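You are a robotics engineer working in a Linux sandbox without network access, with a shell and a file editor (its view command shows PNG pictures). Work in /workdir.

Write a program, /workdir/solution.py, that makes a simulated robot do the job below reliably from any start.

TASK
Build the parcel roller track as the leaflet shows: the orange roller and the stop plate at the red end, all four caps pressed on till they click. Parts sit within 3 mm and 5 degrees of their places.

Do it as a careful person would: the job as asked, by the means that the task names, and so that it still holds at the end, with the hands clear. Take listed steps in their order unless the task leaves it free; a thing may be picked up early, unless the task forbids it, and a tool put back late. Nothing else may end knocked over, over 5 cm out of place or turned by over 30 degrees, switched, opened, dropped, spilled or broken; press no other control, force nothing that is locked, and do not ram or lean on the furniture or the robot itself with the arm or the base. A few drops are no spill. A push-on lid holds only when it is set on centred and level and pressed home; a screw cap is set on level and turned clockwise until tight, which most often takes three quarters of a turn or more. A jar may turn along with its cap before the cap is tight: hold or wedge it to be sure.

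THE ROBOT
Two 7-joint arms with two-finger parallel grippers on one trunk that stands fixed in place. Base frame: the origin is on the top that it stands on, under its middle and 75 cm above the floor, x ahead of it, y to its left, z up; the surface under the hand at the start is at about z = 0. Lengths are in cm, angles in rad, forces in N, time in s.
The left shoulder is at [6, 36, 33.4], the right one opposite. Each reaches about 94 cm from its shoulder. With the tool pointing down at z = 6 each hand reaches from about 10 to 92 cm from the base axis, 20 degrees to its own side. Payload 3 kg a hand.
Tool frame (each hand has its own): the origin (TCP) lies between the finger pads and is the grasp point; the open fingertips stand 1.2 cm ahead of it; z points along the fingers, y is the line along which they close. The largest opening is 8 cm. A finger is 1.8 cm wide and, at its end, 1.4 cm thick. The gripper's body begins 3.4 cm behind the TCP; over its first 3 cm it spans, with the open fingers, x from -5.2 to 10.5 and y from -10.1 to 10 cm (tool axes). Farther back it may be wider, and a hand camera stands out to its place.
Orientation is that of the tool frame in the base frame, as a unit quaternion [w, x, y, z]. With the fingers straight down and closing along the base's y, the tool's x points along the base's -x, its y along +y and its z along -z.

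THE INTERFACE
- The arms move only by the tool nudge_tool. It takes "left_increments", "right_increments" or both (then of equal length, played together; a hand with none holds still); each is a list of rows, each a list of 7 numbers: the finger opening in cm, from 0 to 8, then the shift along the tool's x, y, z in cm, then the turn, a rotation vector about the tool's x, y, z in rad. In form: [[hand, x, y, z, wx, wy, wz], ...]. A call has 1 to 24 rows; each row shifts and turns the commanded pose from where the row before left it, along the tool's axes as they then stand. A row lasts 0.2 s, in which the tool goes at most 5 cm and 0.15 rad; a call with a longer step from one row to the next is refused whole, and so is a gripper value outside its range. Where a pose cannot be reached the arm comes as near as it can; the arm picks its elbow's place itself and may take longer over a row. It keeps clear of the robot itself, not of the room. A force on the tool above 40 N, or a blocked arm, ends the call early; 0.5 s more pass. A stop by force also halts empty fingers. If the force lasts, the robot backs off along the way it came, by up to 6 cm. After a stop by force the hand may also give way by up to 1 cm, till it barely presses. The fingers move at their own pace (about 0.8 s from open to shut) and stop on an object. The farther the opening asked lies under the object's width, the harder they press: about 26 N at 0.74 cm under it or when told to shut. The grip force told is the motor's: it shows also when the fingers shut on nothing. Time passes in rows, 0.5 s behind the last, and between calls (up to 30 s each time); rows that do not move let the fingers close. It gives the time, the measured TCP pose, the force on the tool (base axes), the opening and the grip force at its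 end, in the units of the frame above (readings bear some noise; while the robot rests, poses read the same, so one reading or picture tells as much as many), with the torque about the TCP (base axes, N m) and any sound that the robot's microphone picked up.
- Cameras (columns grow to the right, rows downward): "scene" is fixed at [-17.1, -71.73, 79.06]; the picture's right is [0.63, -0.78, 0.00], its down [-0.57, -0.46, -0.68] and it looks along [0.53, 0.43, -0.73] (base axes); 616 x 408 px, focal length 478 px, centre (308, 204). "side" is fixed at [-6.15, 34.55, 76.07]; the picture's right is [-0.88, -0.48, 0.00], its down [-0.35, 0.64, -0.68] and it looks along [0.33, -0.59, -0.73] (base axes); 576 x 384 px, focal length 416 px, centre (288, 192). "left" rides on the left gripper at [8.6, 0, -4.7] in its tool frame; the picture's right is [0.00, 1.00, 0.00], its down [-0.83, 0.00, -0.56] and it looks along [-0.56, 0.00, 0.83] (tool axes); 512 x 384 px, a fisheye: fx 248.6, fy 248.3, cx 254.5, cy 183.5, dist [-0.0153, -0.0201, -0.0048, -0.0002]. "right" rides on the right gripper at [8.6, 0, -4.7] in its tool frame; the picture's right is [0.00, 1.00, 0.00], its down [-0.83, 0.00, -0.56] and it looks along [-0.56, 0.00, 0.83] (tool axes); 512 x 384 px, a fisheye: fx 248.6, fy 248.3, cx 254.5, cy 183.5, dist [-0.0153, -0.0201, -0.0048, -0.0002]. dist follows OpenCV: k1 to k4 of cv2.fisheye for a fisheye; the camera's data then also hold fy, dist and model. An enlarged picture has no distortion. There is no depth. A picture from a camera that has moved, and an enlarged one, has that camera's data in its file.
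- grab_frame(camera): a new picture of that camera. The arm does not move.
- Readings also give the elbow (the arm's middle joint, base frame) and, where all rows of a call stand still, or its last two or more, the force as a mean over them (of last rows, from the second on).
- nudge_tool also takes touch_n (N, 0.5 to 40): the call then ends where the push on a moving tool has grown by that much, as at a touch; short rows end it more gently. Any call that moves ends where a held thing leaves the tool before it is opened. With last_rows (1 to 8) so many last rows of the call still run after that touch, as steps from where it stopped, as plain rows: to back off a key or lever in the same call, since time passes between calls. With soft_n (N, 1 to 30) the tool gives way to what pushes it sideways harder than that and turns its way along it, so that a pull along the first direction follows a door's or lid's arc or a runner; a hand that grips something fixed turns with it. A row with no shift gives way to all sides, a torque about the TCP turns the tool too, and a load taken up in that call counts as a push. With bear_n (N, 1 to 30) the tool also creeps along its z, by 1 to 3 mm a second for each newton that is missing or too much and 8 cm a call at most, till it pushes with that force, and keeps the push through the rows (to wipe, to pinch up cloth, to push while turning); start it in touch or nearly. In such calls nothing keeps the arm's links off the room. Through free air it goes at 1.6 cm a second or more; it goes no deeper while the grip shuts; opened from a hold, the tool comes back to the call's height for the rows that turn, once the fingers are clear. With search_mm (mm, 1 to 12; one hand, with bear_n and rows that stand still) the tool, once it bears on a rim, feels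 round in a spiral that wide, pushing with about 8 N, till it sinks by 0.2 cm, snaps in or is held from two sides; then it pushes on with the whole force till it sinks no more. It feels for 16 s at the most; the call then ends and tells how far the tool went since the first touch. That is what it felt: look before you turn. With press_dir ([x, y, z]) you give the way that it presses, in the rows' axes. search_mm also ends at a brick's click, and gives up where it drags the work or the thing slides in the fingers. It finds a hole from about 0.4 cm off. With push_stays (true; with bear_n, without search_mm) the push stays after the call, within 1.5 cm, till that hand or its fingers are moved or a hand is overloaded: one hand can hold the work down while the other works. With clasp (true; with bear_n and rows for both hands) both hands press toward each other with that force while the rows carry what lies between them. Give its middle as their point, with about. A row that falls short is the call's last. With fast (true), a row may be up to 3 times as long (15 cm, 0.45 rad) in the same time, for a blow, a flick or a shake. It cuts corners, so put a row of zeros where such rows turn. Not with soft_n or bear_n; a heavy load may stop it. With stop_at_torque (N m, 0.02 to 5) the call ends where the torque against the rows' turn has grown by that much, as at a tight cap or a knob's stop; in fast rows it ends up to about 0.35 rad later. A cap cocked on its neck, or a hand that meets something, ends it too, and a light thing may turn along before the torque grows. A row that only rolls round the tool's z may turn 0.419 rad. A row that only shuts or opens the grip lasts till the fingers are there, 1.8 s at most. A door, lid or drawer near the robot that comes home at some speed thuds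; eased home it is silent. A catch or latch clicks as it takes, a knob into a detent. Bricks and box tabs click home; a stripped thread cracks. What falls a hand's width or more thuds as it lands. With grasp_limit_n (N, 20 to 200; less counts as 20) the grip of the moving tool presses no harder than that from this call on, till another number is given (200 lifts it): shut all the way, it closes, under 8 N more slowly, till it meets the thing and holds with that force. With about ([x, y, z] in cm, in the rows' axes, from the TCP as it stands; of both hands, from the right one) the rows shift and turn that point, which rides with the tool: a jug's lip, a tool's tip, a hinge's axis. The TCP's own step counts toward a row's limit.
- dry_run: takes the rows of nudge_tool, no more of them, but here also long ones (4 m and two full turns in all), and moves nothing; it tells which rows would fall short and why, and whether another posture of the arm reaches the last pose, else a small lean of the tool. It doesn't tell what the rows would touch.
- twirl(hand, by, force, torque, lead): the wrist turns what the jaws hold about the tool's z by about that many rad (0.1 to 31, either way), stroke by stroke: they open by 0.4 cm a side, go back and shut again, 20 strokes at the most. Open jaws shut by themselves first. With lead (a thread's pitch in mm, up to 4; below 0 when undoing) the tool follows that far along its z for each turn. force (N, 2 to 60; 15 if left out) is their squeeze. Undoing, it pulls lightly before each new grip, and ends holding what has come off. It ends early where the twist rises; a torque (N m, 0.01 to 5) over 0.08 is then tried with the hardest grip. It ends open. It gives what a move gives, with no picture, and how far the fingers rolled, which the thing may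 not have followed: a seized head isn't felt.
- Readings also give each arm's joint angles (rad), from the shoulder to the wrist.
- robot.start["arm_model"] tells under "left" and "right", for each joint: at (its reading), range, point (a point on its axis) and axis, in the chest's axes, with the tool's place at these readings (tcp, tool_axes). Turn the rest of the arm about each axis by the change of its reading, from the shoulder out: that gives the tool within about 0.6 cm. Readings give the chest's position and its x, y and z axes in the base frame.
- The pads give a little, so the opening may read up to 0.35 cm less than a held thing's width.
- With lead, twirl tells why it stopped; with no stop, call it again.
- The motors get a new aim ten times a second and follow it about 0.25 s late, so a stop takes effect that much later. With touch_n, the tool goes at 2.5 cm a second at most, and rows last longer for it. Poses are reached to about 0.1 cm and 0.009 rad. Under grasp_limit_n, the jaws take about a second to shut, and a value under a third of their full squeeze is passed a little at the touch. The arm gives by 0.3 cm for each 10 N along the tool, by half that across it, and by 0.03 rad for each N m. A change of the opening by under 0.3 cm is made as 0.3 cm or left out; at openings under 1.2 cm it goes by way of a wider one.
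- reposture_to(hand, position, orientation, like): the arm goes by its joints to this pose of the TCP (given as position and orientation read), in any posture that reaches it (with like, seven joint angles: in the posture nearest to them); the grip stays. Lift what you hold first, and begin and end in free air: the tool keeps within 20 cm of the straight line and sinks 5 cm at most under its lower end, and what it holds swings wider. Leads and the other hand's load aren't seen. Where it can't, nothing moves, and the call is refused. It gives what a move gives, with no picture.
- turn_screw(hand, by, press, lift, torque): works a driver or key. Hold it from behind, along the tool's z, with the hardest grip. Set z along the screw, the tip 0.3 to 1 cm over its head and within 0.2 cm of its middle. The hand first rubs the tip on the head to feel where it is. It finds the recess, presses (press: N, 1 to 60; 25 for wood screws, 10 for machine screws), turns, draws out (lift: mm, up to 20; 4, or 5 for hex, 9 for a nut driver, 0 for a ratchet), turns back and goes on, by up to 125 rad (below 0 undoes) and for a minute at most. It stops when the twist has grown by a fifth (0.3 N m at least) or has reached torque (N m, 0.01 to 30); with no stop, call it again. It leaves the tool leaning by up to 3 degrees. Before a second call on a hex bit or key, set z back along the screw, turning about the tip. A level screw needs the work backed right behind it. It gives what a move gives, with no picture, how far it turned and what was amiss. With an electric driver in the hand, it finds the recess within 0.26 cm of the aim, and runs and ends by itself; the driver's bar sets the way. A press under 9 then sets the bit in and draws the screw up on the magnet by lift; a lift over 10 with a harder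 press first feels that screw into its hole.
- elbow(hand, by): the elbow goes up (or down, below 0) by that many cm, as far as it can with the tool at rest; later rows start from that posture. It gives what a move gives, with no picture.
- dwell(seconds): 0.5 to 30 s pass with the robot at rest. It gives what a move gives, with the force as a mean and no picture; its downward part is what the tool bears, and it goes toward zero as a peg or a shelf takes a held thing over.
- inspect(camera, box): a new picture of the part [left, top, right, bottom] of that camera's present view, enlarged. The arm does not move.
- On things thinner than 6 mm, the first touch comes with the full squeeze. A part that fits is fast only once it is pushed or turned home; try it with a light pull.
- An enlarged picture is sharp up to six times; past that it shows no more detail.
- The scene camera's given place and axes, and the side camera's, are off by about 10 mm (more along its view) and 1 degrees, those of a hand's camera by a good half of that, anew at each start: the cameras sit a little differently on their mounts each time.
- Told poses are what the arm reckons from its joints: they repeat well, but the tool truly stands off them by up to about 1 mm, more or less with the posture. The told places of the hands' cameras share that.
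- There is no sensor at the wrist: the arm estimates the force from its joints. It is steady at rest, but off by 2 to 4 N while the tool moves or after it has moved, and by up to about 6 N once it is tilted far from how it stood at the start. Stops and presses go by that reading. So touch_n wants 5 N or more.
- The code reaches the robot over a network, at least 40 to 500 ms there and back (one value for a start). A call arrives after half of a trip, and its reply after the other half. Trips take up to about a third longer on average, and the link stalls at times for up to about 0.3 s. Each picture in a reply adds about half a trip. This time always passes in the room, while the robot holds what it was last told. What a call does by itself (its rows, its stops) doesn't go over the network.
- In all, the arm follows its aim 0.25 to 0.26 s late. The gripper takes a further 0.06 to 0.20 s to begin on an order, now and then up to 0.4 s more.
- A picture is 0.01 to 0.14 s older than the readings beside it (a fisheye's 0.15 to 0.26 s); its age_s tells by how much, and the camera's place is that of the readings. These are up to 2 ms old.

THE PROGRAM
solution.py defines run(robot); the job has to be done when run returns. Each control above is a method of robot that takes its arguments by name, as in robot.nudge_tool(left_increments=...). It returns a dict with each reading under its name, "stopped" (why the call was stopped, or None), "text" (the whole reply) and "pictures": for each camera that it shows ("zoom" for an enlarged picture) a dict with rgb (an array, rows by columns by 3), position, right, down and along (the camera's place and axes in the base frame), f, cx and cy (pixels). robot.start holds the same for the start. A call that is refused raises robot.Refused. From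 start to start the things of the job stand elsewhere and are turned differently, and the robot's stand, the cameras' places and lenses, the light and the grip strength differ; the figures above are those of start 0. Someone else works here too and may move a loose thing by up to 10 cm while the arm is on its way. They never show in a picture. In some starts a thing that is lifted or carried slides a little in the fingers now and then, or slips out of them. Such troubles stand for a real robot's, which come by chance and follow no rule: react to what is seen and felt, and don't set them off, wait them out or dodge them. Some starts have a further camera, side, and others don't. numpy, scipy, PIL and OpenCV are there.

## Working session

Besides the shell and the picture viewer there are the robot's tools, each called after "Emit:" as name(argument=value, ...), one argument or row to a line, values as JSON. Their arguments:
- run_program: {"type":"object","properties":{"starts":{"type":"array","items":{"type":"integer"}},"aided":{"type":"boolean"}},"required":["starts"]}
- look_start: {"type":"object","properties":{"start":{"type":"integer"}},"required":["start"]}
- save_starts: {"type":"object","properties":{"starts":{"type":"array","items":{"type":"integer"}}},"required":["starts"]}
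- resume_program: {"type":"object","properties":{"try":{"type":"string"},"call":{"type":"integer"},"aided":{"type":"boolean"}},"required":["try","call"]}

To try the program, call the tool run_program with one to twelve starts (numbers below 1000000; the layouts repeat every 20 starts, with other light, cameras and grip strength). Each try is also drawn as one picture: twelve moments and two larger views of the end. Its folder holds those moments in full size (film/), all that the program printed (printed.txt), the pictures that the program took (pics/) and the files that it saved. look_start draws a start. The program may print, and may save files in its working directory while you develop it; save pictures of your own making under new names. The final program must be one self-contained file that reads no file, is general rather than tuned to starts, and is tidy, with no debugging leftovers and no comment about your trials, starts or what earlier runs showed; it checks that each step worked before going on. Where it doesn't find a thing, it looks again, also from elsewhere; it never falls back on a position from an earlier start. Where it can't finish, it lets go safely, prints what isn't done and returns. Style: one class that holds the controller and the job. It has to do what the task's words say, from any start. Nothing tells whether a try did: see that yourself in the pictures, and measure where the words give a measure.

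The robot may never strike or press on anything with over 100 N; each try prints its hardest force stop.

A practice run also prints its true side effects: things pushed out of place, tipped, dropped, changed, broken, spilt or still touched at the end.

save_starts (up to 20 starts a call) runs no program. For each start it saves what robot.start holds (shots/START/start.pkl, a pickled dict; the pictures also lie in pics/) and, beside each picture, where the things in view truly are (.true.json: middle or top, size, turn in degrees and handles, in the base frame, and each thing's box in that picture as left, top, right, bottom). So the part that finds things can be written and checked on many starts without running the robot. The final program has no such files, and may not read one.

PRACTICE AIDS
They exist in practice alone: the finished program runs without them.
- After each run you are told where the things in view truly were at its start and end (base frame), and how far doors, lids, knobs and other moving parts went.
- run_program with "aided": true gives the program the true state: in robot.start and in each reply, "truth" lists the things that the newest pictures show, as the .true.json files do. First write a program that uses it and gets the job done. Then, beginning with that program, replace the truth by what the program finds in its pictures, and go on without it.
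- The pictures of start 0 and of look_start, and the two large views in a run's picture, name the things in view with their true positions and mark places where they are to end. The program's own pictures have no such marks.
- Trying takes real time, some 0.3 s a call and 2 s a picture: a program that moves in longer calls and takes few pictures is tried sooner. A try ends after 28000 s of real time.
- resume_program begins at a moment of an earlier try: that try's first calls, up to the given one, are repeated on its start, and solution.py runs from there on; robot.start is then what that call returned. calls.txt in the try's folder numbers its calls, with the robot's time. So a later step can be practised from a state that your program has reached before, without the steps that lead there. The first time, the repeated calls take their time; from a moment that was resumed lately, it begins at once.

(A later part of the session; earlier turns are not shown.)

```bash
cd /workdir && sed -n 420,820p src/d_job.py
```

```text
            found = fit(best_views(views, place_of(foot), 4), [thing(LEAFLET.shape, foot)],
                        [self.bed], (0.8, 0.8, 0.1, 0.01, 0.01, 0.04))
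            if found.support > 0.7:
                self.leaflet = thing(LEAFLET.shape, found.pose)
                return

    def find_waiting(self, views, part_kind):
        """Adds the parts of one kind that stand upright on the board."""
        others, floor = self.visible_things(), self.board_level + part_kind.lift
        fits = []
        for place in block_places(views, part_kind.colour, part_kind.block, floor, others,
                                  self.missing(part_kind) + 2):
            near = best_views(views, place_of(place), 4)
            found = max((fit(near, [thing(part_kind.shape, place @ way)], others,
                             (0.4, 0.4, 0.04, 0.002, 0.002, 0.04))
                         for way in (END_FOR_END if part_kind is RAMP else SAME)),
                        key=lambda found: found.support)
            if found.support > 0.6:
                fits.append(found)
        for found in sorted(fits, key=lambda found: -found.support):
            part = thing(part_kind.shape, self.on_board(part_kind, found.pose), kind=part_kind, stray=False)
            if self.missing(part_kind) and self.has_room(part):
                self.parts.append(part)

    def look_round(self, item):
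        """Enlarged views of a thing from three sides, where least is in the way."""
        middle, size = place_of(item.pose), item.shape.radius
        self.use(self.left if middle[1] > 8 else self.right)
        self.arm.jaws = 8.0
        outline = apply(item.pose, item.shape.bounds.corners)
        outline += 2.0 * np.sign(outline - middle)
        points = apply(item.pose, item.shape.probes)
        others = [other for other in self.visible_things() if clearance(item, other, 0) > -0.6]
        eyes = [Record(place=place, cost=2 * hidden(place, points, others, 0.0).mean()) for place in
                np.c_[circle(7, 12) + middle[:2], np.full(12, 20 + size / 3)]]
        views = []
        while eyes and len(views) < 3:
            eye, *eyes = cheapest(eyes)
            goals = (self.viewpoint(eye.place, yaw * self.arm.mirror) for yaw in (0, 40, 80, -40, 120))
            goal = next(filter(self.has_way_to, (goal for goal in goals if strain(self.arm, goal) < 2)), None)
            if goal is not None:
                self.travel(goal)
                views.append(self.close_up(outline))
                for other in eyes:
                    other.cost += max(0.0, 1 - np.linalg.norm(other.place - eye.place) / 12)
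        return views

    def leads(self, views, part_kind, others):
        """Rough poses for a missing part, by turns near where it was last seen and anywhere."""
        places = self.last_seen.get(part_kind.name, [])[::-1][:2]
        areas = [area_round(place, int(part_kind.shape.radius) + 12) for place in places] + [SEARCH_AREA]
        for area in areas * 2:
            fresh = [lead for lead in likely_poses(views, part_kind, others, area, self.false_leads)
                     if all(gap(lead, old)[0] > 3 for old in self.false_leads)]
            yield from fresh[:1]
        if len(fresh) < 2 or len(self.false_leads) > 15:      # the rejected ones get another look
            self.false_leads.clear()

    def find_fallen(self, views, part_kind):
        """Looks for a part that may lie anywhere and in any way; tells whether it was found."""
        others = self.visible_things() + self.room
        reach = int(part_kind.shape.radius + 4)
        for rough in self.leads(views, part_kind, others):
            self.false_leads.append(rough)      # until it proves true
            near = self.look_round(thing(part_kind.shape, rough))
            guesses = likely_poses(near, part_kind, others, area_round(place_of(rough), reach))[:12]
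            if part_kind is CAP:        # its colour does not tell how it is turned
                guesses += [shift(*place_of(pose)) @ way for pose in guesses[:1] for way in TUMBLED]
            guesses += [self.bed.pose @ step.seat for step in self.open_steps()
                        if step.kind is part_kind and gap(self.bed.pose @ step.seat, rough)[0] < 3]
            for found in fit_freely(near, part_kind, guesses, others):
                part = thing(part_kind.shape, levelled(part_kind, found.pose), kind=part_kind, stray=True)
                flat = self.on_board(part_kind, part.pose)
                above = part.pose[2, 3] - flat[2, 3]
                if part_kind is RAMP and part.pose[2, 2] > 0.998 and -0.2 < above < 0.6:
                    part.pose = flat
                if found.support > 0.6 and found.merit > 20 and self.has_room(part):
                    self.false_leads.pop()
                    self.parts.append(part)
                    return True
        return False

    def still_there(self, views, part):
        found = fit(best_views(views, place_of(part.pose), 2), [part], self.visible_things(part),
                    (0.12, 0.12, 0.1, 0.004, 0.004, 0.008))
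        off = misfit(part.kind, found.pose, part.pose).max()
        if among(part, self.built()):
            return found.merit >= 0 and off < 0.7
        return found.support > 0.7 and off < 0.8

    def find_missing(self, views):
        """Searches for the parts whose places are not known, if need be from further places."""
        for more in ([], OUTER_POSES):
            if any(map(self.missing, KINDS)):
                self.use(self.right)
                views += self.look_over([pose for pose in more if self.has_way_to(pose)])
            for part_kind in KINDS:
                while self.missing(part_kind) and self.find_fallen(views, part_kind):
                    pass

    def survey(self):
        """Looks over the board, checks every part's place, and searches for those not there.

        The loose parts come first, as a fallen one may hide built ones. Pins hold the long parts,
        and a guide bar holds everything under it.
        """
        self.use(self.right)
        views = self.look_over(SURVEY_POSES)
        self.locate_track(best_views(views, place_of(self.bed.pose), 1), [])
        for part in self.parts:
            if not among(part, self.built()) and not self.still_there(views, part):
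                self.forget(part)
        self.find_missing(views)
        covered = any(part.kind is BAR for part in self.built())
        undone = [step for step in self.steps if step.part is not None and step.kind not in LONG
                  and (step.kind is CAP or not covered) and not self.still_there(views, step.part)]
        for step in undone:
            self.forget(step.part)
            step.part = None
        if undone:
            self.find_missing(views)
        self.in_doubt = False

    def locate_track(self, views, guides):
        """Checks where the track is; returns the bed's pose as the bed and the guides show it."""
        track = [self.bed, *self.built()]
        others = self.visible_things(*track)
        still, moved = (fit(views[:1], track, others, (size, size, 0.02, 3e-4, 3e-4, size / 20))
                        for size in (0.08, 0.6))
        if max(still.support, moved.support) < 0.5:
            raise RuntimeError("the track is not where it was")
        found = moved if moved.support > still.support + 0.05 else still
        if misfit(BED, found.pose, self.bed.pose).max() > 0.2:
            for item in track:
                item.pose = found.move @ item.pose
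        body = [self.bed, *guides]
        found = fit(views, body, self.visible_things(*body), (0.07, 0.07, 0.02, 3e-4, 3e-4, 0.003))
        return found.pose if found.support > 0.5 else self.bed.pose

    def locate_held(self):
        """Measures how the held part lies in the fingers; returns the views that it took."""
        arm, part = self.arm, self.held
        views = [self.look(AHEAD if part.kind in LONG else WIDE)]
        self.check_grip(arm.planned)
        others = self.visible_things(part)
        nominal = inverse(arm.planned.hold)
        pads = self.hand @ shift(z=PAD_MIDDLE) @ turn("y", -arm.planned.pitch)
        lean = 0.08 if part.kind is RAMP else 0.001     # the pads line up with all but the ramp
        starts = [part.pose]
        if part.kind in (RAMP, CAP):
            starts.append(self.hand @ shift(y=arm.aside) @ inverse(arm.planned.take))
        spreads = np.outer((0.5, 1, 3), (0.25, 0.06, 0.25, lean, 0.05, 0.006))
        narrow = np.array([0.1, 0.04, 0.1, lean / 5, 0.02, 0.004])
        if part.kind is PLATE:              # seen edge on, it tells little about its pitch
            spreads[:, 4] = narrow[4] = 0.01
        rough = [fit(views, [thing(part.shape, start)], others, spread, pads)
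                 for spread, start in product(spreads, starts)]
        found = clear_best(rough)
        if found.support < 0.6:
            raise RuntimeError("the part is not seen in the fingers")
        seen = apply(found.pose, found.matches.points)
        ahead = project(views[0], seen)[:, 1]
        ends = [ahead < ahead.min() + 60, ahead > ahead.max() - 60]
        views += [self.close_up(seen[end]) for end in ([slice(None)] if part.kind is CAP else ends)]
        rivals = rough if part.kind in (PLATE, CAP) else []     # only a close-up tells these apart
        fine = clear_best([fit(views, [thing(part.shape, start.pose)], others, narrow, pads)
                           for start in [found, *rivals]])
        change = step_of(inverse(self.hand @ nominal) @ (fine if fine.support > 0.55 else found).pose)
        change[3:] *= part.kind.turns_that_show
        arm.grip = nominal @ motion(change)
        part.pose = self.hand @ arm.grip
        return views

    def fingers_at(self, hand):
        """Where the fingers truly are: they are centred on what they hold."""
        return hand @ shift(y=apply(self.arm.grip @ self.arm.planned.hold, (0, 0, PAD_MIDDLE))[1])

    # ---- choosing an arm and a grip

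    def ways_to_take(self, arm, parts, grip):
        ways = []
        for part in parts:
            obstacles = self.obstacles(floor=0.0 if lowest(part) < BOARD_TOP / 2 else BOARD_TOP)
            for twin in part.kind.twins:
                hand = part.pose @ twin @ grip.take
                if not points_down(hand):
                    continue
                cost = grip.cost + strain(arm, hand) + 3 * abs(hand[2, 1])
                cost += 4 * sum(np.less(gap(hand, snag), (1.5, 0.5)).all() for snag in self.snags)
                for room in JAW_ROOMS if strain(arm, hand) < 8 else ():
                    crowded = crowding(whole_hand(hand, grip.span + room), obstacles)
                    if crowded < BLOCKED:
                        ways.append(Record(cost=cost + crowded, arm=arm, grip=grip, hand=hand,
                                           part=part, twin=twin, opening=grip.span + room))
                        break
                    cost += 1
        return cheapest(ways, 3)

    def ways_to_put(self, arm, parts, goals, grip):
        part_kind, ways = parts[0].kind, []
        obstacles = self.obstacles(parts[0] if len(parts) == 1 else None)
        for goal, twin in product(goals, part_kind.twins):
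            hand = goal @ twin @ grip.hold
            if not points_down(hand):
                continue
            cost = strain(arm, hand) + strain(arm, raised(hand, part_kind.entry)) + 3 * abs(hand[2, 1])
            heights = {0, part_kind.drop * self.on_track(goal)}
            for height in sorted(heights) if cost < 12 else ():
                crowded = crowding(whole_hand(raised(hand, height), grip.width + LET_GO), obstacles)
                if crowded < BLOCKED:
                    ways.append(Record(cost=cost + crowded, arm=arm, grip=grip,
                                       hand=raised(hand, height), pose=goal @ twin))
                    break
                cost += 2
        return cheapest(ways, 4)

    def plans(self, parts, goals, grips):
        """Ways to take one of the parts and put it at one of the goals, the best first."""
        found = []
        for arm, grip in product(self.arms, grips):
            takes = self.ways_to_take(arm, parts, grip)
            for take, put in product(takes, self.ways_to_put(arm, parts, goals, grip) if takes else ()):
                cost = take.cost + put.cost + 0.3 * gap(take.hand, put.hand)[1] + (arm is not self.arm)
                found.append(Record(cost=cost, take=take, put=put, meeting=None))
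        return cheapest(found)

    def way_through(self, part, take, above, goal, grip):
        """The poses through which the working hand takes a part and carries it to a goal."""
        there = self.routes(self.arm, self.hand, above)
        on = self.routes(self.arm, take, goal, part, inverse(grip.hold))
        return [*there[0], take, *on[0]] if there and on else None

    def workable_plan(self, parts, goals, grips):
        """The best plan for which an arm has a free way."""
        refused = []
        for plan in self.plans(parts, goals, grips):
            take, put = plan.take, plan.put
            if len(refused) > 16:
                break
            if any(way.arm is other.arm and np.less(gap(way.hand, other.hand), (0.4, 0.04)).all()
                   for way in (take, put) for other in refused):
                continue
            self.use(take.arm)
            over = raised(put.hand, take.part.kind.entry + 1.3)
            way = self.way_through(take.part, take.hand, raised(take.hand, 6), over, take.grip)
            if way and self.in_reach([*way, put.hand]):
                return plan
            refused.append(put if way and self.in_reach(way[:7]) else take)
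        return None

    def mark_out_spots(self):
        """Notes the stretch of board that the long parts lie on as room for setting parts down."""
        places = np.array([place_of(part.pose) for part in self.parts if part.kind in LONG])
        if len(places):
            x, low, high = np.median(places[:, 0]), places[:, 1].min(), places[:, 1].max()
            ys = sorted(np.arange(low, high + 1, 1.3), key=lambda y: abs(y - low - 5))
            self.spots = [shift(x + ahead, y, self.board_level) for ahead in (0, 4, -4) for y in ys]

    def spots_for(self, part, tilts=(0,)):
        """Lists of poses, one for each free spot, in which a part may be set down."""
        others = self.visible_things(part)
        angles = (0, 180) if part.kind in LONG else (0, 180, 90, 270)
        ways = [turn("z", angle) @ turn("y", tilt)
                for angle in angles[::2 - (part.kind is RAMP)] for tilt in tilts]
        for spot in self.spots:
            poses = [raised(spot @ way, 0.4 * (way[2, 2] < 1) - lowest(thing(part.shape, way)))
                     for way in ways]
            poses = [pose for pose in poses
                     if crowding([thing(part.shape, pose)], others, 2.2, 2.0) < BLOCKED]
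            if poses:
                yield poses

    def leads_on(self, part, pose, goal):
        """Whether a part could go straight to its goal if it stood at the given pose."""
        with supposing(part, pose):
            return bool(self.plans([part], [goal], part.kind.grips))

    def usable_grips(self, part, grips):
        """Those of the grips with which a hand can take a part as it lies, the best first."""
        takes = cheapest(way for arm, grip in product(self.arms, grips)
                         for way in self.ways_to_take(arm, [part], grip))
        return list({id(way.grip): way.grip for way in takes}.values())

    def plan_regrip(self, part, goal):
        """A plan that sets a part down where it can be taken as its seat needs it."""
        grips = self.usable_grips(part, part.kind.grips + part.kind.spare_grips)
        for poses in islice(self.spots_for(part), 8 if grips else 0):
            if self.plans([part], poses, grips):
                poses = [pose for pose in poses if self.leads_on(part, pose, goal)]
                plan = self.workable_plan([part], poses, grips)
                if plan is not None:
                    return plan
        return None

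    def plan_righting(self, cap):
        """A plan that turns a cap as far upright as the hand can, to let it tip further on a free spot."""
        for grips in (CAP.grips + CAP.spare_grips, ball_grips(cap.pose, self.bed.pose)):
            grips = self.usable_grips(cap, grips)[:16]
            for tilt in (0, 20, 34, 90, 112, 150) if grips else ():
                for poses in islice(self.spots_for(cap, {tilt, -tilt}), 2):
                    plan = self.workable_plan([cap], poses, grips)
                    if plan is not None:
                        return plan
        return None

    def handovers(self, giver, part, goals):
        """Ways for one hand to take a part and for the other to take it over."""
        taker, pairs, plans = self.other(giver), [], []
        takes = [way for grip in part.kind.spare_grips for way in self.ways_to_take(giver, [part], grip)]
        puts = [way for grip in part.kind.grips if takes and np.allclose(grip.take, grip.hold)
                for way in self.ways_to_put(taker, [part], goals, grip)]
        for take, put, twin in product(cheapest(takes, 10), cheapest(puts, 14), part.kind.twins[:2]):
            giving, taking = take.grip.hold, twin @ put.grip.hold
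            cost = take.cost + put.cost + put.grip.cost + max(crowding(
                whole_hand(giving @ shift(z=-first), take.grip.width + HANDOVER_ROOM),
                whole_hand(taking @ shift(z=-second), put.grip.width + HANDOVER_ROOM), 1.5, 0.6)
                for first, second in ((0, 0), (3, 0), (0, 3)))
            if cost < BLOCKED:
                pairs.append(Record(cost=cost, take=take, put=put, taking=taking))
        for pair in cheapest(pairs, 24):
            plans += cheapest((Record(take=pair.take, put=pair.put, taking=pair.taking, meeting=pose,
                                      cost=pair.cost + awkwardness(giver, pose @ pair.take.grip.hold)
                                      + awkwardness(taker, pose @ pair.taking)) for pose in MEETINGS), 3)
        return cheapest(plans, 30)

    def plan_handover(self, part, goals):
        """The best handover for which both arms have a free way."""
        for plan in cheapest(plan for giver in self.arms for plan in self.handovers(giver, part, goals)):
            take, put, taking = plan.take, plan.put, plan.meeting @ plan.taking
            self.use(take.arm)
            self.use(put.arm)
            second = self.way_through(part, taking, taking @ shift(z=-6),
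                                      raised(put.hand, part.kind.entry + 1.3), put.grip)
            if not second or not self.in_reach([*second, put.hand]):
                continue
            self.use(take.arm)
            first = self.way_through(part, take.hand, raised(take.hand, 6),
                                     plan.meeting @ take.grip.hold, take.grip)
            if first and self.in_reach(first, second[:7]):
                return plan
        return None

    def plan_for(self, parts, goal):
        """A plan that brings one of the parts to its goal, or at least nearer to it."""
        plan = self.workable_plan(parts, [goal], parts[0].kind.grips)
        for part in parts:
            if part.kind is CAP:
                plan = plan or self.plan_righting(part)
            elif part.kind is not PLATE:        # the plate does not stand by itself
                plan = plan or self.plan_regrip(part, goal)
        for part in parts:
            for goals in [[goal], *islice(self.spots_for(part), 2)]:
                if plan is None and part.stray and part.kind is not CAP:
                    plan = self.plan_handover(part, goals)
        return plan

    def on_track(self, pose):
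        return depth_in(BED.shape.bounds, apply(inverse(self.bed.pose), [place_of(pose)]))[0] < 1

    # ---- handling a part

    def holds(self, grip):
        return grip.width - 0.45 < self.opening < grip.span + 0.3

    def check_grip(self, grip):
        if not self.holds(grip):
            raise RuntimeError("the part is not between the fingers")

    def close_on(self, part, grip):
        self.set_jaws(0)
        self.check_grip(grip)
        arm = self.arm
        arm.held, arm.planned, arm.grip = part, grip, shift(y=arm.aside) @ inverse(grip.hold)

    def pick(self, way):
        """Takes a part after a last look at it; tells whether it still lay as planned for."""
        part = way.part
        self.arm.jaws = way.opening
        self.travel(raised(way.hand, 6))
        view = self.look(AHEAD if part.kind in LONG else WIDE)
        found = fit([view], [part], self.visible_things(part), (0.3, 0.3, 0.04, 0.003, 0.003, 0.02))
        if found.support < 0.6:
            raise RuntimeError("the part is no longer where it was")
        change = step_of(inverse(part.pose) @ found.pose)
        change[3:] *= part.kind.turns_that_show
        part.pose = part.pose @ motion(change)
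        if np.linalg.norm(change[:3]) > 0.6:
            return False
        take = part.pose @ way.twin @ way.grip.take @ shift(y=-self.arm.aside)
        self.move((raised(take, 3.5), 1.5), touch_n=15)
        self.move((raised(take, 1), 0.5), (take, 0.3), touch_n=8)
        if gap(self.hand, take)[0] > 0.35:
            self.snags.append(way.hand)
            raise RuntimeError("the hand met something on its way down")
        part.origin = part.pose
        self.false_leads.clear()
        self.close_on(part, way.grip)
        if not self.move((raised(self.hand, 2.5), 0.6), touch_n=17):
            raise RuntimeError("the part could not be lifted")
        return True
```

```bash
cd /workdir && sed -n 820,1203p src/d_job.py
```

```text
    def hand_over(self, plan):
        """Passes the held part to the other hand."""
        giver, taker, part = self.arm, plan.put.arm, self.held
        self.move((raised(self.hand, 4), 1.0))
        with suppress(RuntimeError):
            self.locate_held()
        self.travel(plan.meeting @ plan.take.grip.hold)
        self.check_grip(giver.planned)
        goal = part.pose @ plan.taking
        self.arm, taker.jaws = taker, plan.put.grip.width + HANDOVER_ROOM
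        self.travel(goal @ shift(z=-6))
        try:
            if not self.move((goal, 0.6), touch_n=12):
                raise RuntimeError("the other hand met the part too early")
            self.close_on(part, plan.put.grip)
            giver.held, self.arm = None, giver
        finally:                        # the hand that does not keep the part backs off
            self.set_jaws(self.opening + HANDOVER_ROOM)
            self.move((self.hand @ shift(z=-6), 1.0))
        self.use(taker)

    def hand_for(self, seat, height):
        """The pose of the hand that holds the part at a height over its seat."""
        return self.frame @ shift(z=height) @ seat @ inverse(self.arm.grip)

    def ends_over(self, seat):
        """How high the two ends of the held part are over their places."""
        ends = np.outer((-1, 1), (self.held.kind.block[0] / 2, 0, 0))
        return apply(inverse(self.frame) @ self.held.pose, ends)[:, 2] - apply(seat, ends)[:, 2]

    def height_over(self, seat):
        return self.ends_over(seat).mean()

    def release_height(self, seat, most):
        """How far over its seat the held part must stay for the fingers to keep clear."""
        obstacles, opening = self.obstacles(self.held), self.arm.planned.width + LET_GO - 0.1
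        for height in np.arange(0, most + 0.05, 0.1):
            fingers = self.fingers_at(self.hand_for(seat, height))
            if crowding(whole_hand(fingers, opening), obstacles) < BLOCKED:
                return height
        raise RuntimeError("the part lies badly in the fingers")

    def align(self, seat, height):
        """Brings the held part exactly over its seat."""
        for _ in range(5):
            if not self.move((self.hand_for(seat, height), 0.6), touch_n=15):
                raise RuntimeError("the part could not be brought over its seat")
            off = misfit(self.held.kind, self.held.pose, self.frame @ shift(z=height) @ seat)
            if max(off[:2]) < 0.07 and off[2] < 0.2:
                return

    def lower(self, seat, *legs, touch=8):
        """Lowers the held part toward its seat; each leg is a height over it and a pace."""
        return self.move(*[(self.hand_for(seat, height), pace) for height, pace in legs], touch_n=touch)

    def thread(self, seat):
        """Slides the aligned rail or bar down its pins; tells whether both pins went in."""
        entry = self.held.kind.entry
        self.lower(seat, (entry - 0.85, 0.15), touch=12)
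        self.locate_held()
        if self.ends_over(seat).max() > entry - 0.5:
            return False
        seat = shift(y=0.06 * np.sign(seat[1, 3])) @ seat       # leaves more room between the rows
        for touch in (9, 12, 15):
            legs = [(0.6, 0.4)] * int(self.height_over(seat) > 1) + [(-0.1, 0.15)]
            if self.lower(seat, *legs, touch=touch) or self.height_over(seat) < 0.6:
                break
            self.locate_held()
        return self.height_over(seat) < entry - 0.6

    def slot_in(self, seat):
        """Lowers the aligned part into its slots; tells whether it got there."""
        entry = self.held.kind.entry
        stop = self.release_height(seat, entry - 0.3)
        legs = (max(stop, 0.5), 0.3), (stop or -0.15, 0.15)
        if not self.lower(seat, *legs) and max(stop + 0.2, 0.6) < self.height_over(seat) < 1.1:
            self.lower(seat, *legs, touch=14)       # it rests on the bevels of the slots
        self.locate_held()
        return self.ends_over(seat).max() < min(max(stop + 0.4, 0.6), entry - 0.15)

    def bear_down(self, force, steps=(REST,) * 4):
        self.nudge(steps, bear_n=force, press_dir=list(map(float, -self.hand[2, :3])))

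    def clicked(self):
        return bool(self.sounds) and self.sounds[-1] != "pop"

    def put_on_pin(self, seat):
        """Sets the held cap on its pin and presses, if the fingers have room to follow it."""
        self.sounds.clear()
        stop = self.release_height(seat, 0.7)
        for touch in (6, 8):
            if self.lower(seat, (stop, 0.2), touch=touch) or self.height_over(seat) < 0.8:
                break
        if self.height_over(seat) > 0.85:
            return False
        for force in (14, 22):
            if stop == 0 and not self.clicked():
                self.bear_down(force)
        return True

    def press_from_above(self, part_kind, goal):
        """Presses on a part in its seat with the shut finger tips; tells how high it stands."""
        self.set_jaws(0)
        slope = self.hand[2, 0]
        tip = np.array([-0.9 * np.sign(slope) * (abs(slope) > 0.1), self.arm.aside, FINGER_TIP])
        top = apply(goal, part_kind.top)
        contact = shift(*(top - apply(self.hand, tip))) @ self.hand
        self.move((raised(contact, 3.5), 1.5))
        self.move((raised(contact, 0.8), 0.3), (raised(contact, -0.6), 0.15), touch_n=7)
        for force in (18, 26, 34) if part_kind is CAP else ():
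            self.bear_down(force)
            if self.clicked():
                break
        height = apply(self.hand, tip)[2] - top[2]
        self.move((raised(self.hand, 2), 0.8), (raised(self.hand, 4), 2.0))
        return height

    def let_go(self):
        """Opens as far as there is room, and lifts the hand away."""
        fingers, obstacles = self.fingers_at(self.hand), self.obstacles(self.held, floor=-9)
        rooms = [room for room in (1.5, 1.0) if all(
            crowding(gripper(raised(fingers, height), self.opening + room), obstacles, 0.5, 0.3) < BLOCKED
            for height in (0, 2, 4))]
        self.arm.held = None
        self.set_jaws(self.opening + max(rooms, default=LET_GO))
        self.move((raised(self.hand, 2.5), 0.8), (raised(self.hand, 5), 2.0))

    def beside(self, pose, distance):
        """The pose shifted along its fingers' line, first toward the middle of the track."""
        inward = np.sign(pose[:3, 1] @ (place_of(self.bed.pose) - place_of(pose))) or 1.0
        way = np.r_[pose[:2, 1], 0] * inward * distance
        return [shift(*way) @ pose, shift(*-way) @ pose]

    def seated(self, part, goal):
        """Looks from two places whether a part sits in its seat, and feels for it if in doubt."""
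        window = AHEAD if part.kind in LONG else WIDE
        views, start = [self.look(window)], self.hand
        for pose in self.beside(raised(start, 2), 7):
            if self.free_for(pose):
                self.move((pose, 3.0))
                views.append(self.look(window))
                break
        others = self.visible_things(part)
        home, astray = (fit(views, [thing(part.shape, goal)], others, np.repeat(sizes, 3))
                        for sizes in ((0.05, 0.004), (0.5, 0.07)))
        found = astray if astray.merit > home.merit + 0.08 * abs(home.merit) + 3 else home
        if found.support > 0.7 and misfit(part.kind, found.pose, goal).max() < 0.3:
            return True
        self.move((start, 3.0))
        return abs(self.press_from_above(part.kind, goal)) < 0.3

    def lookout(self, over):
        """A pose near the one over a seat from which the held part does not hide the pin."""
        if self.held.kind is CAP:
            return shift(*-1.8 * over[:2, 0] / np.linalg.norm(over[:2, 0])) @ over
        return self.beside(over, 2.2)[0] if self.held.kind in LONG else over

    def draw_out(self, seat, height):
        """Lifts the held part off its seat, its low end first so that it does not jam."""
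        legs = [(self.hand_for(seat, level), 0.3) for level in (self.ends_over(seat).max(), height)]
        if self.held.kind not in LONG:
            self.move(*legs)
        elif not self.move(*legs, touch_n=12):
            raise RuntimeError("the part has jammed on a pin")

    def place(self, goal):
        """Carries the held part to its seat and leaves it there."""
        part, long = self.held, self.held.kind in LONG
        insert = self.put_on_pin if part.kind is CAP else self.thread if long else self.slot_in
        guides = [item for item in self.built() if item.kind is RAIL and insert == self.slot_in]
        seat = inverse(self.bed.pose) @ goal
        over = part.kind.entry + 1.3
        self.travel(self.lookout(raised(goal @ self.arm.planned.hold, over)))
        lengthwise = 0.0
        for sideways in (0, 0, 0.1, -0.1, 0, 0.2, -0.2):
            views = self.locate_held()
            if part.kind is CAP:
                views.append(self.close_up(apply(self.bed.pose @ seat, [(0, 0, -0.8), (0, 0, 0.4)])))
            self.frame = self.locate_track(views, guides)
            aim = seat @ shift(lengthwise, sideways)
            self.align(aim, part.kind.entry + 0.45)
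            if insert(aim):
                break
            rear, front = self.ends_over(aim)
            if guides and abs(front - rear) > 0.2 and max(front, rear) > part.kind.entry - 0.8:
                lengthwise += 0.12 * np.sign(rear - front)      # away from the end that caught
            elif not guides and sideways:
                lengthwise = -lengthwise or 0.12
            self.draw_out(aim, over)
            if part.kind is CAP:
                self.move((self.lookout(self.hand), 1.0))
        else:
            raise RuntimeError("the part does not go into its seat")
        if part.kind is not RAMP:
            self.arm.aside += 0.4 * ((inverse(self.hand) @ self.fingers_at(self.hand))[1, 3] - self.arm.aside)
        self.let_go()
        part.pose = goal = self.frame @ seat
        if part.kind is CAP and not self.clicked():
            self.press_from_above(CAP, goal)
        if not self.seated(part, goal) or (part.kind is CAP and not self.clicked()):
            raise RuntimeError("the part is not in its seat")

    def press_home(self, part, goal):
        """Presses on a part that has dropped into its seat; tells whether it is home then."""
        grips = [grip for grip in part.kind.grips if np.allclose(grip.take, grip.hold)]
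        ways = [way for arm, grip in product(self.arms, cheapest(grips, 12))
                for way in self.ways_to_put(arm, [part], [goal], grip)]
        for way in cheapest(ways, 12):
            above = shift(*(apply(goal, part.kind.top) + 5 * UP - place_of(way.hand))) @ way.hand
            self.use(way.arm)
            if self.has_way_to(above):
                self.travel(above)
                self.sounds.clear()
                self.frame = self.bed.pose
                return abs(self.press_from_above(part.kind, goal)) < 0.3
        return False

    def set_down(self, pose):
        """Leaves the held part at a pose outside its seat."""
        part, self.frame = self.held, np.eye(4)
        self.travel(self.hand_for(pose, 4))
        with suppress(RuntimeError):
            self.locate_held()
        self.check_grip(self.arm.planned)
        self.align(pose, 2)
        self.lower(pose, (0.5, 0.3), (-0.2, 0.15), touch=6)
        self.let_go()
        part.pose, part.stray = pose, False
        if pose[2, 2] < 0.99 or part.origin[2, 2] < 0.99:
            self.forget(part)
        elif not among(part, self.parts):
            self.parts.append(part)

    def push_aside(self, part):
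        """Pushes a part that lies too near another thing to be taken; tells whether it did."""
        obstacles, ways = self.obstacles(part), []
        caps = [cap for cap in self.loose(CAP) if cap is not part]
        for direction, distance, starts in drags(part, self.bed.pose) if part.kind is CAP else pushes(part):
            track = [thing(part.shape, shift(*share * distance * direction) @ part.pose)
                     for share in (1 / 3, 2 / 3, 1)]
            if crowding(track, self.visible_things(part, *caps) + self.room, 0.3, -0.2) >= BLOCKED:
                continue
            with supposing(part, track[-1].pose):
                cost = min(3, crowding([part], caps)) - 0.5 * distance      # a cap gives way
                cost += 12 * (not self.usable_grips(part, part.kind.grips + part.kind.spare_grips))
            for start in starts:
                end = shift(*(distance + RUN_UP) * direction) @ start
                crowded = (crowding(whole_hand(start, 0), [part, *obstacles])
                           + crowding(whole_hand(end, 0), obstacles))
                ways += [Record(cost=cost + crowded + strain(arm, start), arm=arm, start=start, end=end)
                         for arm in self.arms if crowded < BLOCKED]
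        for way in cheapest(ways, 12):
            above = raised(way.start, 6)
            self.use(way.arm)
            self.arm.jaws = 0.0
            if self.has_way_to(above) and self.in_reach([above, way.start, way.end]):
                self.travel(above)
                self.move((raised(way.start, 2), 1.0), (way.start, 0.3), touch_n=10)
                if gap(self.hand, way.start)[0] < 0.5 and part.kind is CAP:
                    stroke = steps_along([blend(way.start, way.end, k / 20) for k in range(21)])
                    self.bear_down(6, [REST] * 3 + stroke)
                elif gap(self.hand, way.start)[0] < 0.5:
                    self.move((way.end, 0.3), touch_n=12)
                self.move((raised(self.hand, 6), 1.5))
                self.forget(part)
                return True
        return False

    def put_away(self):
        """Sets the held part down where it came from or on a free spot, if it can."""
        part, arm = self.held, self.arm
        if not self.move((raised(self.hand, 2), 0.6), touch_n=14):
            return
        for poses in [[part.origin], *islice(self.spots_for(part), 3)]:
            for way in self.ways_to_put(arm, [part], poses, arm.planned):
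                if self.has_way_to(raised(way.hand, 4)):
                    self.set_down(way.pose)
                    return

    def lower_here(self):
        """Lets the held part down on what is under it."""
        self.move((raised(self.hand, self.board_level - lowest(self.held)), 0.4), touch_n=7)
        self.let_go()

    def recover(self):
        """Empties the hands after a mishap, and lifts the working one clear."""
        self.in_doubt = True
        for arm in self.arms:
            if arm.held is not None:
                with suppress(RuntimeError):
                    self.use(arm)
                self.arm = arm
                for way_to_empty in (self.put_away, self.lower_here):
                    with suppress(RuntimeError):
                        if arm.held is not None:
                            self.set_jaws(0)
                            self.check_grip(arm.planned)
                            way_to_empty()
                arm.held = None
        if self.arm.jaws == 0:
            self.set_jaws(self.opening + LET_GO)
        self.move((raised(self.hand, 4), 1.0), touch_n=20)

    # ---- the steps

    def attempt(self, step):
        """Works toward a step; returns the part if it is in its seat afterwards."""
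        goal = self.bed.pose @ step.seat
        parts = self.loose(step.kind)
        if not parts:
            raise RuntimeError("the part was not found")
        strays = [part for part in parts if part.stray
                  and crowding([part], self.visible_things(part), 0.4, 0.3) >= BLOCKED]
        for part in strays:
            off = min((misfit(part.kind, part.pose @ twin, goal) for twin in part.kind.twins), key=max)
            if max(off[:2]) < 0.45 and off[2] < 1.2 and part.pose[2, 2] > 0.9:
                if (max(off) < 0.25 and part.kind is not CAP) or self.press_home(part, goal):
                    return part
        plan = (strays and self.plan_for(strays, goal)) or self.plan_for(parts, goal)
        if plan is None:
            if any(map(self.push_aside, parts)):
                return None
            for part in parts:
                self.forget(part)
            raise RuntimeError("there is no way to take the part")
        part = plan.take.part
        try:
            if not self.pick(plan.take):
                return None
            if plan.meeting is not None:
                self.hand_over(plan)
            if gap(plan.put.pose, goal)[0] > 0.1:
                return self.set_down(plan.put.pose)
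            self.place(plan.put.pose)
            return part
        except RuntimeError:
            self.forget(part)
            raise

    def do_step(self, step):
        """Tries a step until it is done, or until an earlier one turns out to be undone."""
        for _ in range(12):
            try:
                self.raise_elbow()
                if self.in_doubt or not self.loose(step.kind):
                    self.survey()
                if self.open_steps()[0] is not step:
                    return
                step.part = self.attempt(step)
                if step.part is not None:
                    step.part.pose = self.bed.pose @ step.seat
                    return
            except (RuntimeError, self.robot.Refused) as trouble:
                print(f"{step.kind.name}: {trouble}")
                self.recover()
        raise RuntimeError(f"a {step.kind.name} could not be put in its place")

    def open_steps(self):
        return [step for step in self.steps if step.part is None]

    def build(self):
        try:
            self.set_up()
            for _ in range(2 * len(self.steps)):
                self.do_step(self.open_steps()[0])
                if not self.open_steps():
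                    self.survey()
                if not self.open_steps():
                    break
        except (RuntimeError, self.robot.Refused) as trouble:
            print("Stopped:", trouble)
        for arm in self.arms:
            with suppress(RuntimeError, self.robot.Refused):
                self.arm = arm
                self.park()
        if self.steps and not self.open_steps():
            print("The track is built.")
        else:
            print("Not done:", ", ".join(step.kind.name for step in self.open_steps()) or "all steps")


def run(robot):
    TrackBuilder(robot).build()
```

```bash
cd /workdir && cat src/a_geo.py
```

```text
"""Builds the parcel roller track with both arms and their hand cameras.

Every part has a small model made of convex pieces. A part is found by its colour and then
located by fitting the model's edges to the pictures. The same models serve to choose grips
and paths that keep the hand clear. Lengths are in cm and poses are 4 x 4 matrices.
"""
import re
from contextlib import contextmanager, suppress
from functools import lru_cache
from itertools import combinations, islice, product
from types import SimpleNamespace as Record

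import cv2
import numpy as np
from scipy.ndimage import map_coordinates
from scipy.optimize import least_squares
from scipy.spatial import ConvexHull
from scipy.spatial.transform import Rotation


# ---------------------------------------------------------------------------------- poses

def motion(step):
    """The pose for a shift and a rotation vector, given as six numbers."""
    pose = np.eye(4)
    pose[:3, 3] = step[:3]
    pose[:3, :3] = Rotation.from_rotvec(step[3:6]).as_matrix()
    return pose


def step_of(pose):
    return np.r_[pose[:3, 3], Rotation.from_matrix(pose[:3, :3]).as_rotvec()]


def shift(x=0.0, y=0.0, z=0.0):
    pose = np.eye(4)
    pose[:3, 3] = x, y, z
    return pose


def turn(axis, degrees):
    return motion(np.r_[0, 0, 0, np.eye(3)["xyz".index(axis)] * np.radians(degrees)])


def inverse(pose):
    return np.linalg.inv(pose)


def apply(pose, points):
    return np.asarray(points, float) @ pose[:3, :3].T + pose[:3, 3]


def place_of(pose):
    return pose[:3, 3].copy()


def heading(pose):
    """The direction of a pose's x axis seen from above, in degrees."""
    return np.degrees(np.arctan2(pose[1, 0], pose[0, 0]))


def gap(first, second):
    """The distance and the angle (rad) between two poses."""
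    step = step_of(inverse(first) @ second)
    return np.linalg.norm(step[:3]), np.linalg.norm(step[3:])


def blend(first, second, share):
    """The pose that lies a share of the straight way from one pose to another."""
    return first @ motion(step_of(inverse(first) @ second) * share)


def raised(pose, height):
    return shift(z=height) @ pose


def hand_pose(point, yaw=0.0, pitch=0.0, roll=0.0):
    """A tool pose; with no angles the fingers point down and close along y."""
    return shift(*point) @ turn("z", yaw) @ turn("y", pitch) @ turn("x", roll) @ turn("y", 180)


def steps_along(poses):
    return [step_of(inverse(a) @ b) for a, b in zip(poses, poses[1:])]


def rows(arm, steps):
    """The argument of nudge_tool or dry_run that moves an arm by these steps."""
    return {arm.side + "_increments": [[float(arm.jaws), *map(float, step)] for step in steps]}


def easiest_yaw(arm, hand):
    """The yaw at which the arm's last joint is in the middle of its range."""
    x, y, _ = place_of(hand) - arm.shoulder
    return np.degrees(np.arctan2(y, x)) + 45 * arm.mirror


def hand_angles(arm, hand):
    """Yaw, pitch and roll of a tool pose; the yaw runs through the range of the wrist."""
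    yaw, pitch, roll = Rotation.from_matrix((hand @ turn("y", 180))[:3, :3]).as_euler("ZYX", degrees=True)
    middle = easiest_yaw(arm, hand)
    return np.array([middle + (yaw - middle + 180) % 360 - 180, pitch, roll])


def strain(arm, hand):
    """A cost for poses that fold the arm tightly, stretch it or twist its wrist far."""
    axis = hand[:3, 2]
    to_wrist = place_of(hand) - 21 * axis - arm.shoulder
    lengthwise = to_wrist @ axis
    span = np.hypot(np.linalg.norm(to_wrist - lengthwise * axis) - 8.8, lengthwise)
    twist = abs(hand_angles(arm, hand)[0] - easiest_yaw(arm, hand))
    folded = 0.3 * max(0.0, 24 - span) ** 2 + 4 * np.clip(22.6 - span, 0, 0.5)
    stretched = 0.02 * max(0.0, span - 60) ** 2 + 20 * (span > 71)
    return folded + stretched + (max(0.0, twist - 95) / 35) ** 2


# --------------------------------------------------------------------------------- shapes

def piece(corners, colour=None):
    """A convex piece: its corners and the planes of its faces."""
    corners = np.array(corners, float)
    planes = ConvexHull(corners).equations
    _, distinct = np.unique(np.round(planes, 4) + 0.0, axis=0, return_index=True)
    return Record(corners=corners, planes=planes[distinct], colour=colour)


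def box(xs, ys, zs, colour=None):
    return piece(list(product(xs, ys, zs)), colour)


def circle(radius, sides=24):
    angles = 2 * np.pi * (np.arange(sides) + 0.5) / sides
    radius = radius * (1 + np.pi ** 2 / (3 * sides ** 2))
    return np.c_[radius * np.cos(angles), radius * np.sin(angles)]


def post(x, y, rings, colour=None, sides=24):
    """An upright round piece through rings of (height, radius)."""
    return piece([(x + a, y + b, z) for z, r in rings for a, b in circle(r, sides)], colour)


def rod(length, radius, bevel, colour=None, sides=24):
    """A round piece along the x axis with bevelled ends."""
    rings = (length / 2 - bevel, radius), (length / 2, radius - bevel)
    return piece([(end * x, a, b) for end in (-1, 1) for x, r in rings for a, b in circle(r, sides)],
                 colour)


def depth_in(solid, points):
    """How far points lie outside a piece; below zero inside."""
    return (points @ solid.planes[:, :3].T + solid.planes[:, 3]).max(axis=1)


def along(start, end, spacing, least=1):
    count = max(least, int(np.ceil(np.linalg.norm(end - start) / spacing)))
    points = start + ((np.arange(count) + 0.5) / count)[:, None] * (end - start)
    return points, (end - start) / np.linalg.norm(end - start)


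def make_shape(pieces, marks=(), spacing=0.2, least=1):
    """Samples the outer edges of the pieces and of the marks (outline, normal, colour)."""
    rows = []
    for solid in pieces:
        on_face = np.abs(solid.planes[:, :3] @ solid.corners.T + solid.planes[:, 3:]) < 1e-4
        for a, b in combinations(range(len(on_face)), 2):
            ends = solid.corners[on_face[a] & on_face[b]]
            if len(ends) != 2:
                continue
            points, tangent = along(ends[0], ends[1], spacing, least)
            one, two = solid.planes[a, :3], solid.planes[b, :3]
            for other in pieces:
                for lift in (0.02 * one - 0.01 * two, 0.02 * two - 0.01 * one):
                    if other is not solid:
                        points = points[depth_in(other, points + lift) > 0]
            rows += [(p, tangent, one, two, one + two, one @ two < 0.86, solid.colour or "")
                     for p in points]
    for outline, normal, colour in marks:
        outline = np.array(outline, float)
        for start, end in zip(outline, np.roll(outline, -1, axis=0)):
            points, tangent = along(start, end, spacing)
            outward = np.cross(tangent, normal)
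            rows += [(p, tangent, normal, normal, outward, True, colour) for p in points]
    names = "points", "tangents", "one", "two", "outward", "sharp", "colours"
    corners = np.vstack([solid.corners for solid in pieces])
    low, high = corners.min(axis=0), corners.max(axis=0)
    shape = Record(pieces=pieces, bounds=box(*zip(low, high)), middle=(low + high) / 2,
                   radius=np.linalg.norm(high - low) / 2,
                   **{name: np.array(column) for name, column in zip(names, zip(*rows))})
    sparse = np.unique(np.round(shape.points / 0.4), axis=0, return_index=True)[1]
    middles = [solid.corners.mean(axis=0) for solid in pieces]
    shape.probes = np.vstack([corners, shape.points[sparse], *middles])
    return shape


RAIL_GAP = 5.85         # from the middle of the bed to each row of pins
PIN_REACH = 13.4        # from the middle of a rail to each hole
PIN_TOP = 6.2           # above the bed
BED_THICKNESS = 0.8
SLOTS = (-11.6, -8.6, -4.3, 0.0, 4.3, 8.6, 11.6)
UP = np.array([0.0, 0.0, 1.0])


def holes(z, radius, xs=(-PIN_REACH, PIN_REACH)):
    """Holes for the pins, as marks on a part's face at that height."""
    side = np.sign(z)
    return [([(x + a, side * b, z) for a, b in circle(radius, 16)], side * UP, "") for x in xs]


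def bed_shape():
    """The origin is the middle of the top, and x points to the red end."""
    pieces = [box((-15.5, 15.5), (-7.56, 7.56), (-BED_THICKNESS, 0), "grey")]
    for x, y in product((-PIN_REACH, PIN_REACH), (-RAIL_GAP, RAIL_GAP)):
        pieces.append(post(x, y, [(0, 0.3), (PIN_TOP - 0.4, 0.3), (PIN_TOP, 0.15)], sides=16))
    arrow = [(6.09, 0), (2.39, 2.05), (2.39, 0.585), (-6, 0.585), (-6, -0.585), (2.39, -0.585),
             (2.39, -2.05)]
    patch = [(12.22, -4.61), (15.03, -4.61), (15.03, 4.61), (12.22, 4.61)]
    return make_shape(pieces, [([(x, y, 0) for x, y in arrow], UP, "grey"),
                               ([(x, y, 0) for x, y in patch], UP, "red")])


def rail_shape():
    pieces = [box((-14.3, 14.3), (-0.7, 0.7), (-1.4, 0.2), "metal")]
    walls = [-14.3] + [slot + side for slot in SLOTS for side in (-0.38, 0.38)] + [14.3]
    for a, b in zip(walls[::2], walls[1::2]):
        top = (a + 0.11 * (a > -14), b - 0.11 * (b < 14))
        outline = [(a, 0.2), (b, 0.2), (top[0], 1.4), (top[1], 1.4)]
        outline += [(x, 1.12) for x in (a, b) if abs(x) < 14]
        pieces.append(piece([(x, y, z) for x, z in outline for y in (-0.7, 0.7)], "metal"))
    return make_shape(pieces, holes(1.4, 0.39) + holes(-1.4, 0.39))


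def bar_shape():
    return make_shape([box((-14.3, 14.3), (-0.7, 0.7), (-1.1, 1.1), "yellow")],
                      holes(1.1, 0.37) + holes(-1.1, 0.37))


def roller_shape(colour):
    return make_shape([rod(10, 1.25, 0.15, colour), rod(12.8, 0.3, 0.09, sides=12)])


def plate_shape():
    return make_shape([box((-4.97, 4.97), (-0.3, 0.3), (-3.1, 3.07), "red"),
                       box((-6.4, 6.4), (-0.3, 0.3), (-1.4, -0.44), "red")], spacing=0.3, least=18)


def ramp_shape():
    """The low side is at -y."""
    outline = [(-2.1, -1.55), (2.1, -1.55), (2.1, 1.55), (0.6, 1.55), (-2.1, -0.15)]
    return make_shape([piece([(x, y, z) for x in (-5, 5) for y, z in outline], "green"),
                       box((-6.4, 6.4), (0.8, 1.4), (0.17, 1.11), "green")])


def cap_shape():
    return make_shape([post(0, 0, [(-0.85, 1.0), (0.63, 1.0), (0.85, 0.35)], "black")],
                      holes(-0.85, 0.32, [0]))


def stand_shape(reach, half_width, side, bottom):
    """The four wooden blocks between which a part waits, in the frame of that part."""
    return make_shape([box((x - half_width, x + half_width), (0.37 * way, side * way), (bottom, bottom + 2.1))
                       for x in (-reach, reach) for way in (-1, 1)], spacing=0.4)


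def leaflet_shape():
    """A card that leans back toward +y from its foot along the x axis."""
    outline = [(0, 0), (0.5, 0), (14.6, 26.5), (15.1, 26.5)]
    return make_shape([piece([(x, y, z) for x in (-21, 21) for y, z in outline], "grey")],
                      spacing=0.5)


@lru_cache(maxsize=None)
def finger_shape(opening):
    """Both fingers, in the tool frame."""
    pieces, inner = [], opening / 2
    root = (0.1, -0.6), (1.5, -0.6), (2.6, -2.4), (2.6, -3.4), (0.1, -3.4)
    for side in (-1, 1):
        pieces.append(box((-0.9, 0.9), (side * inner, side * (inner + 1.4)), (-0.6, 1.2)))
        pieces.append(piece([(x, side * (inner + y), z) for x in (-1.05, 1.05) for y, z in root]))
    return make_shape(pieces, spacing=0.4)


PALM = make_shape([piece([(x * w, y, z) for x in (-1, 1) for y in (-10.1, 10.1)
                          for w, z in ((1.9, -3.4), (2.4, -7), (3.2, -10))]),
                   box((-5.2, -2), (-1.8, 1.8), (-10, -4.7))], spacing=0.8)
WRIST = make_shape([box((2, 10.5), (-1.8, 1.8), (-9, -3.4)),
                    post(0, 0, [(-10, 4.5), (-13, 6), (-17, 5), (-28, 5)], sides=12)], spacing=1.5)
GROUND = make_shape([box((-90, 90), (-60, 60), (-9, 0))], spacing=20)


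def thing(shape, pose, **more):
    return Record(shape=shape, pose=pose, **more)


def among(item, items):
    return any(item is other for other in items)


def lowest(item):
    return apply(item.pose, item.shape.probes)[:, 2].min()


def crosses(solid, starts, rays, grow):
    outside = starts @ solid.planes[:, :3].T + solid.planes[:, 3] - grow
    rate = rays @ solid.planes[:, :3].T + 1e-9
    share = -outside / rate
    return np.where(rate < 0, share, 0).max(axis=1) < np.where(rate > 0, share, 1).min(axis=1)


def hidden(eye, points, things, grow):
    """Which points lie behind the things, each grown by a margin."""
    result = np.zeros(len(points), bool)
    for item in things:
        back = inverse(item.pose)
        starts = apply(back, points)
        rays = apply(back, eye) - starts
        near = np.flatnonzero(crosses(item.shape.bounds, starts, rays, grow))
        for solid in item.shape.pieces if len(near) else ():
            result[near] |= crosses(solid, starts[near], rays[near], grow)
    return result


def gripper(hand, opening):
    return [thing(finger_shape(round(opening, 1)), hand), thing(PALM, hand)]


def whole_hand(hand, opening):
    return gripper(hand, opening) + [thing(WRIST, hand)]


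def clearance(first, second, enough):
    """The distance between two things, or `enough` if it is more than that."""
    apart = np.linalg.norm(apply(first.pose, first.shape.middle) - apply(second.pose, second.shape.middle))
    least = enough
    if apart < first.shape.radius + second.shape.radius + enough:
        for a, b in ((first, second), (second, first)):
            points = apply(inverse(b.pose) @ a.pose, a.shape.probes)
            points = points[depth_in(b.shape.bounds, points) < least]
            if len(points):
                least = min(least, *(depth_in(solid, points).min() for solid in b.shape.pieces))
    return least


BLOCKED = 100.0


def crowding(movers, obstacles, wanted=1.0, least=0.08):
    """A cost for coming near things; BLOCKED or more if they would touch."""
    cost = 0.0
    for mover, obstacle in product(movers, obstacles):
        room = clearance(mover, obstacle, wanted)
        if room < least:
            return BLOCKED
        cost += 2 * (1 - room / wanted) ** 2
    return cost
```

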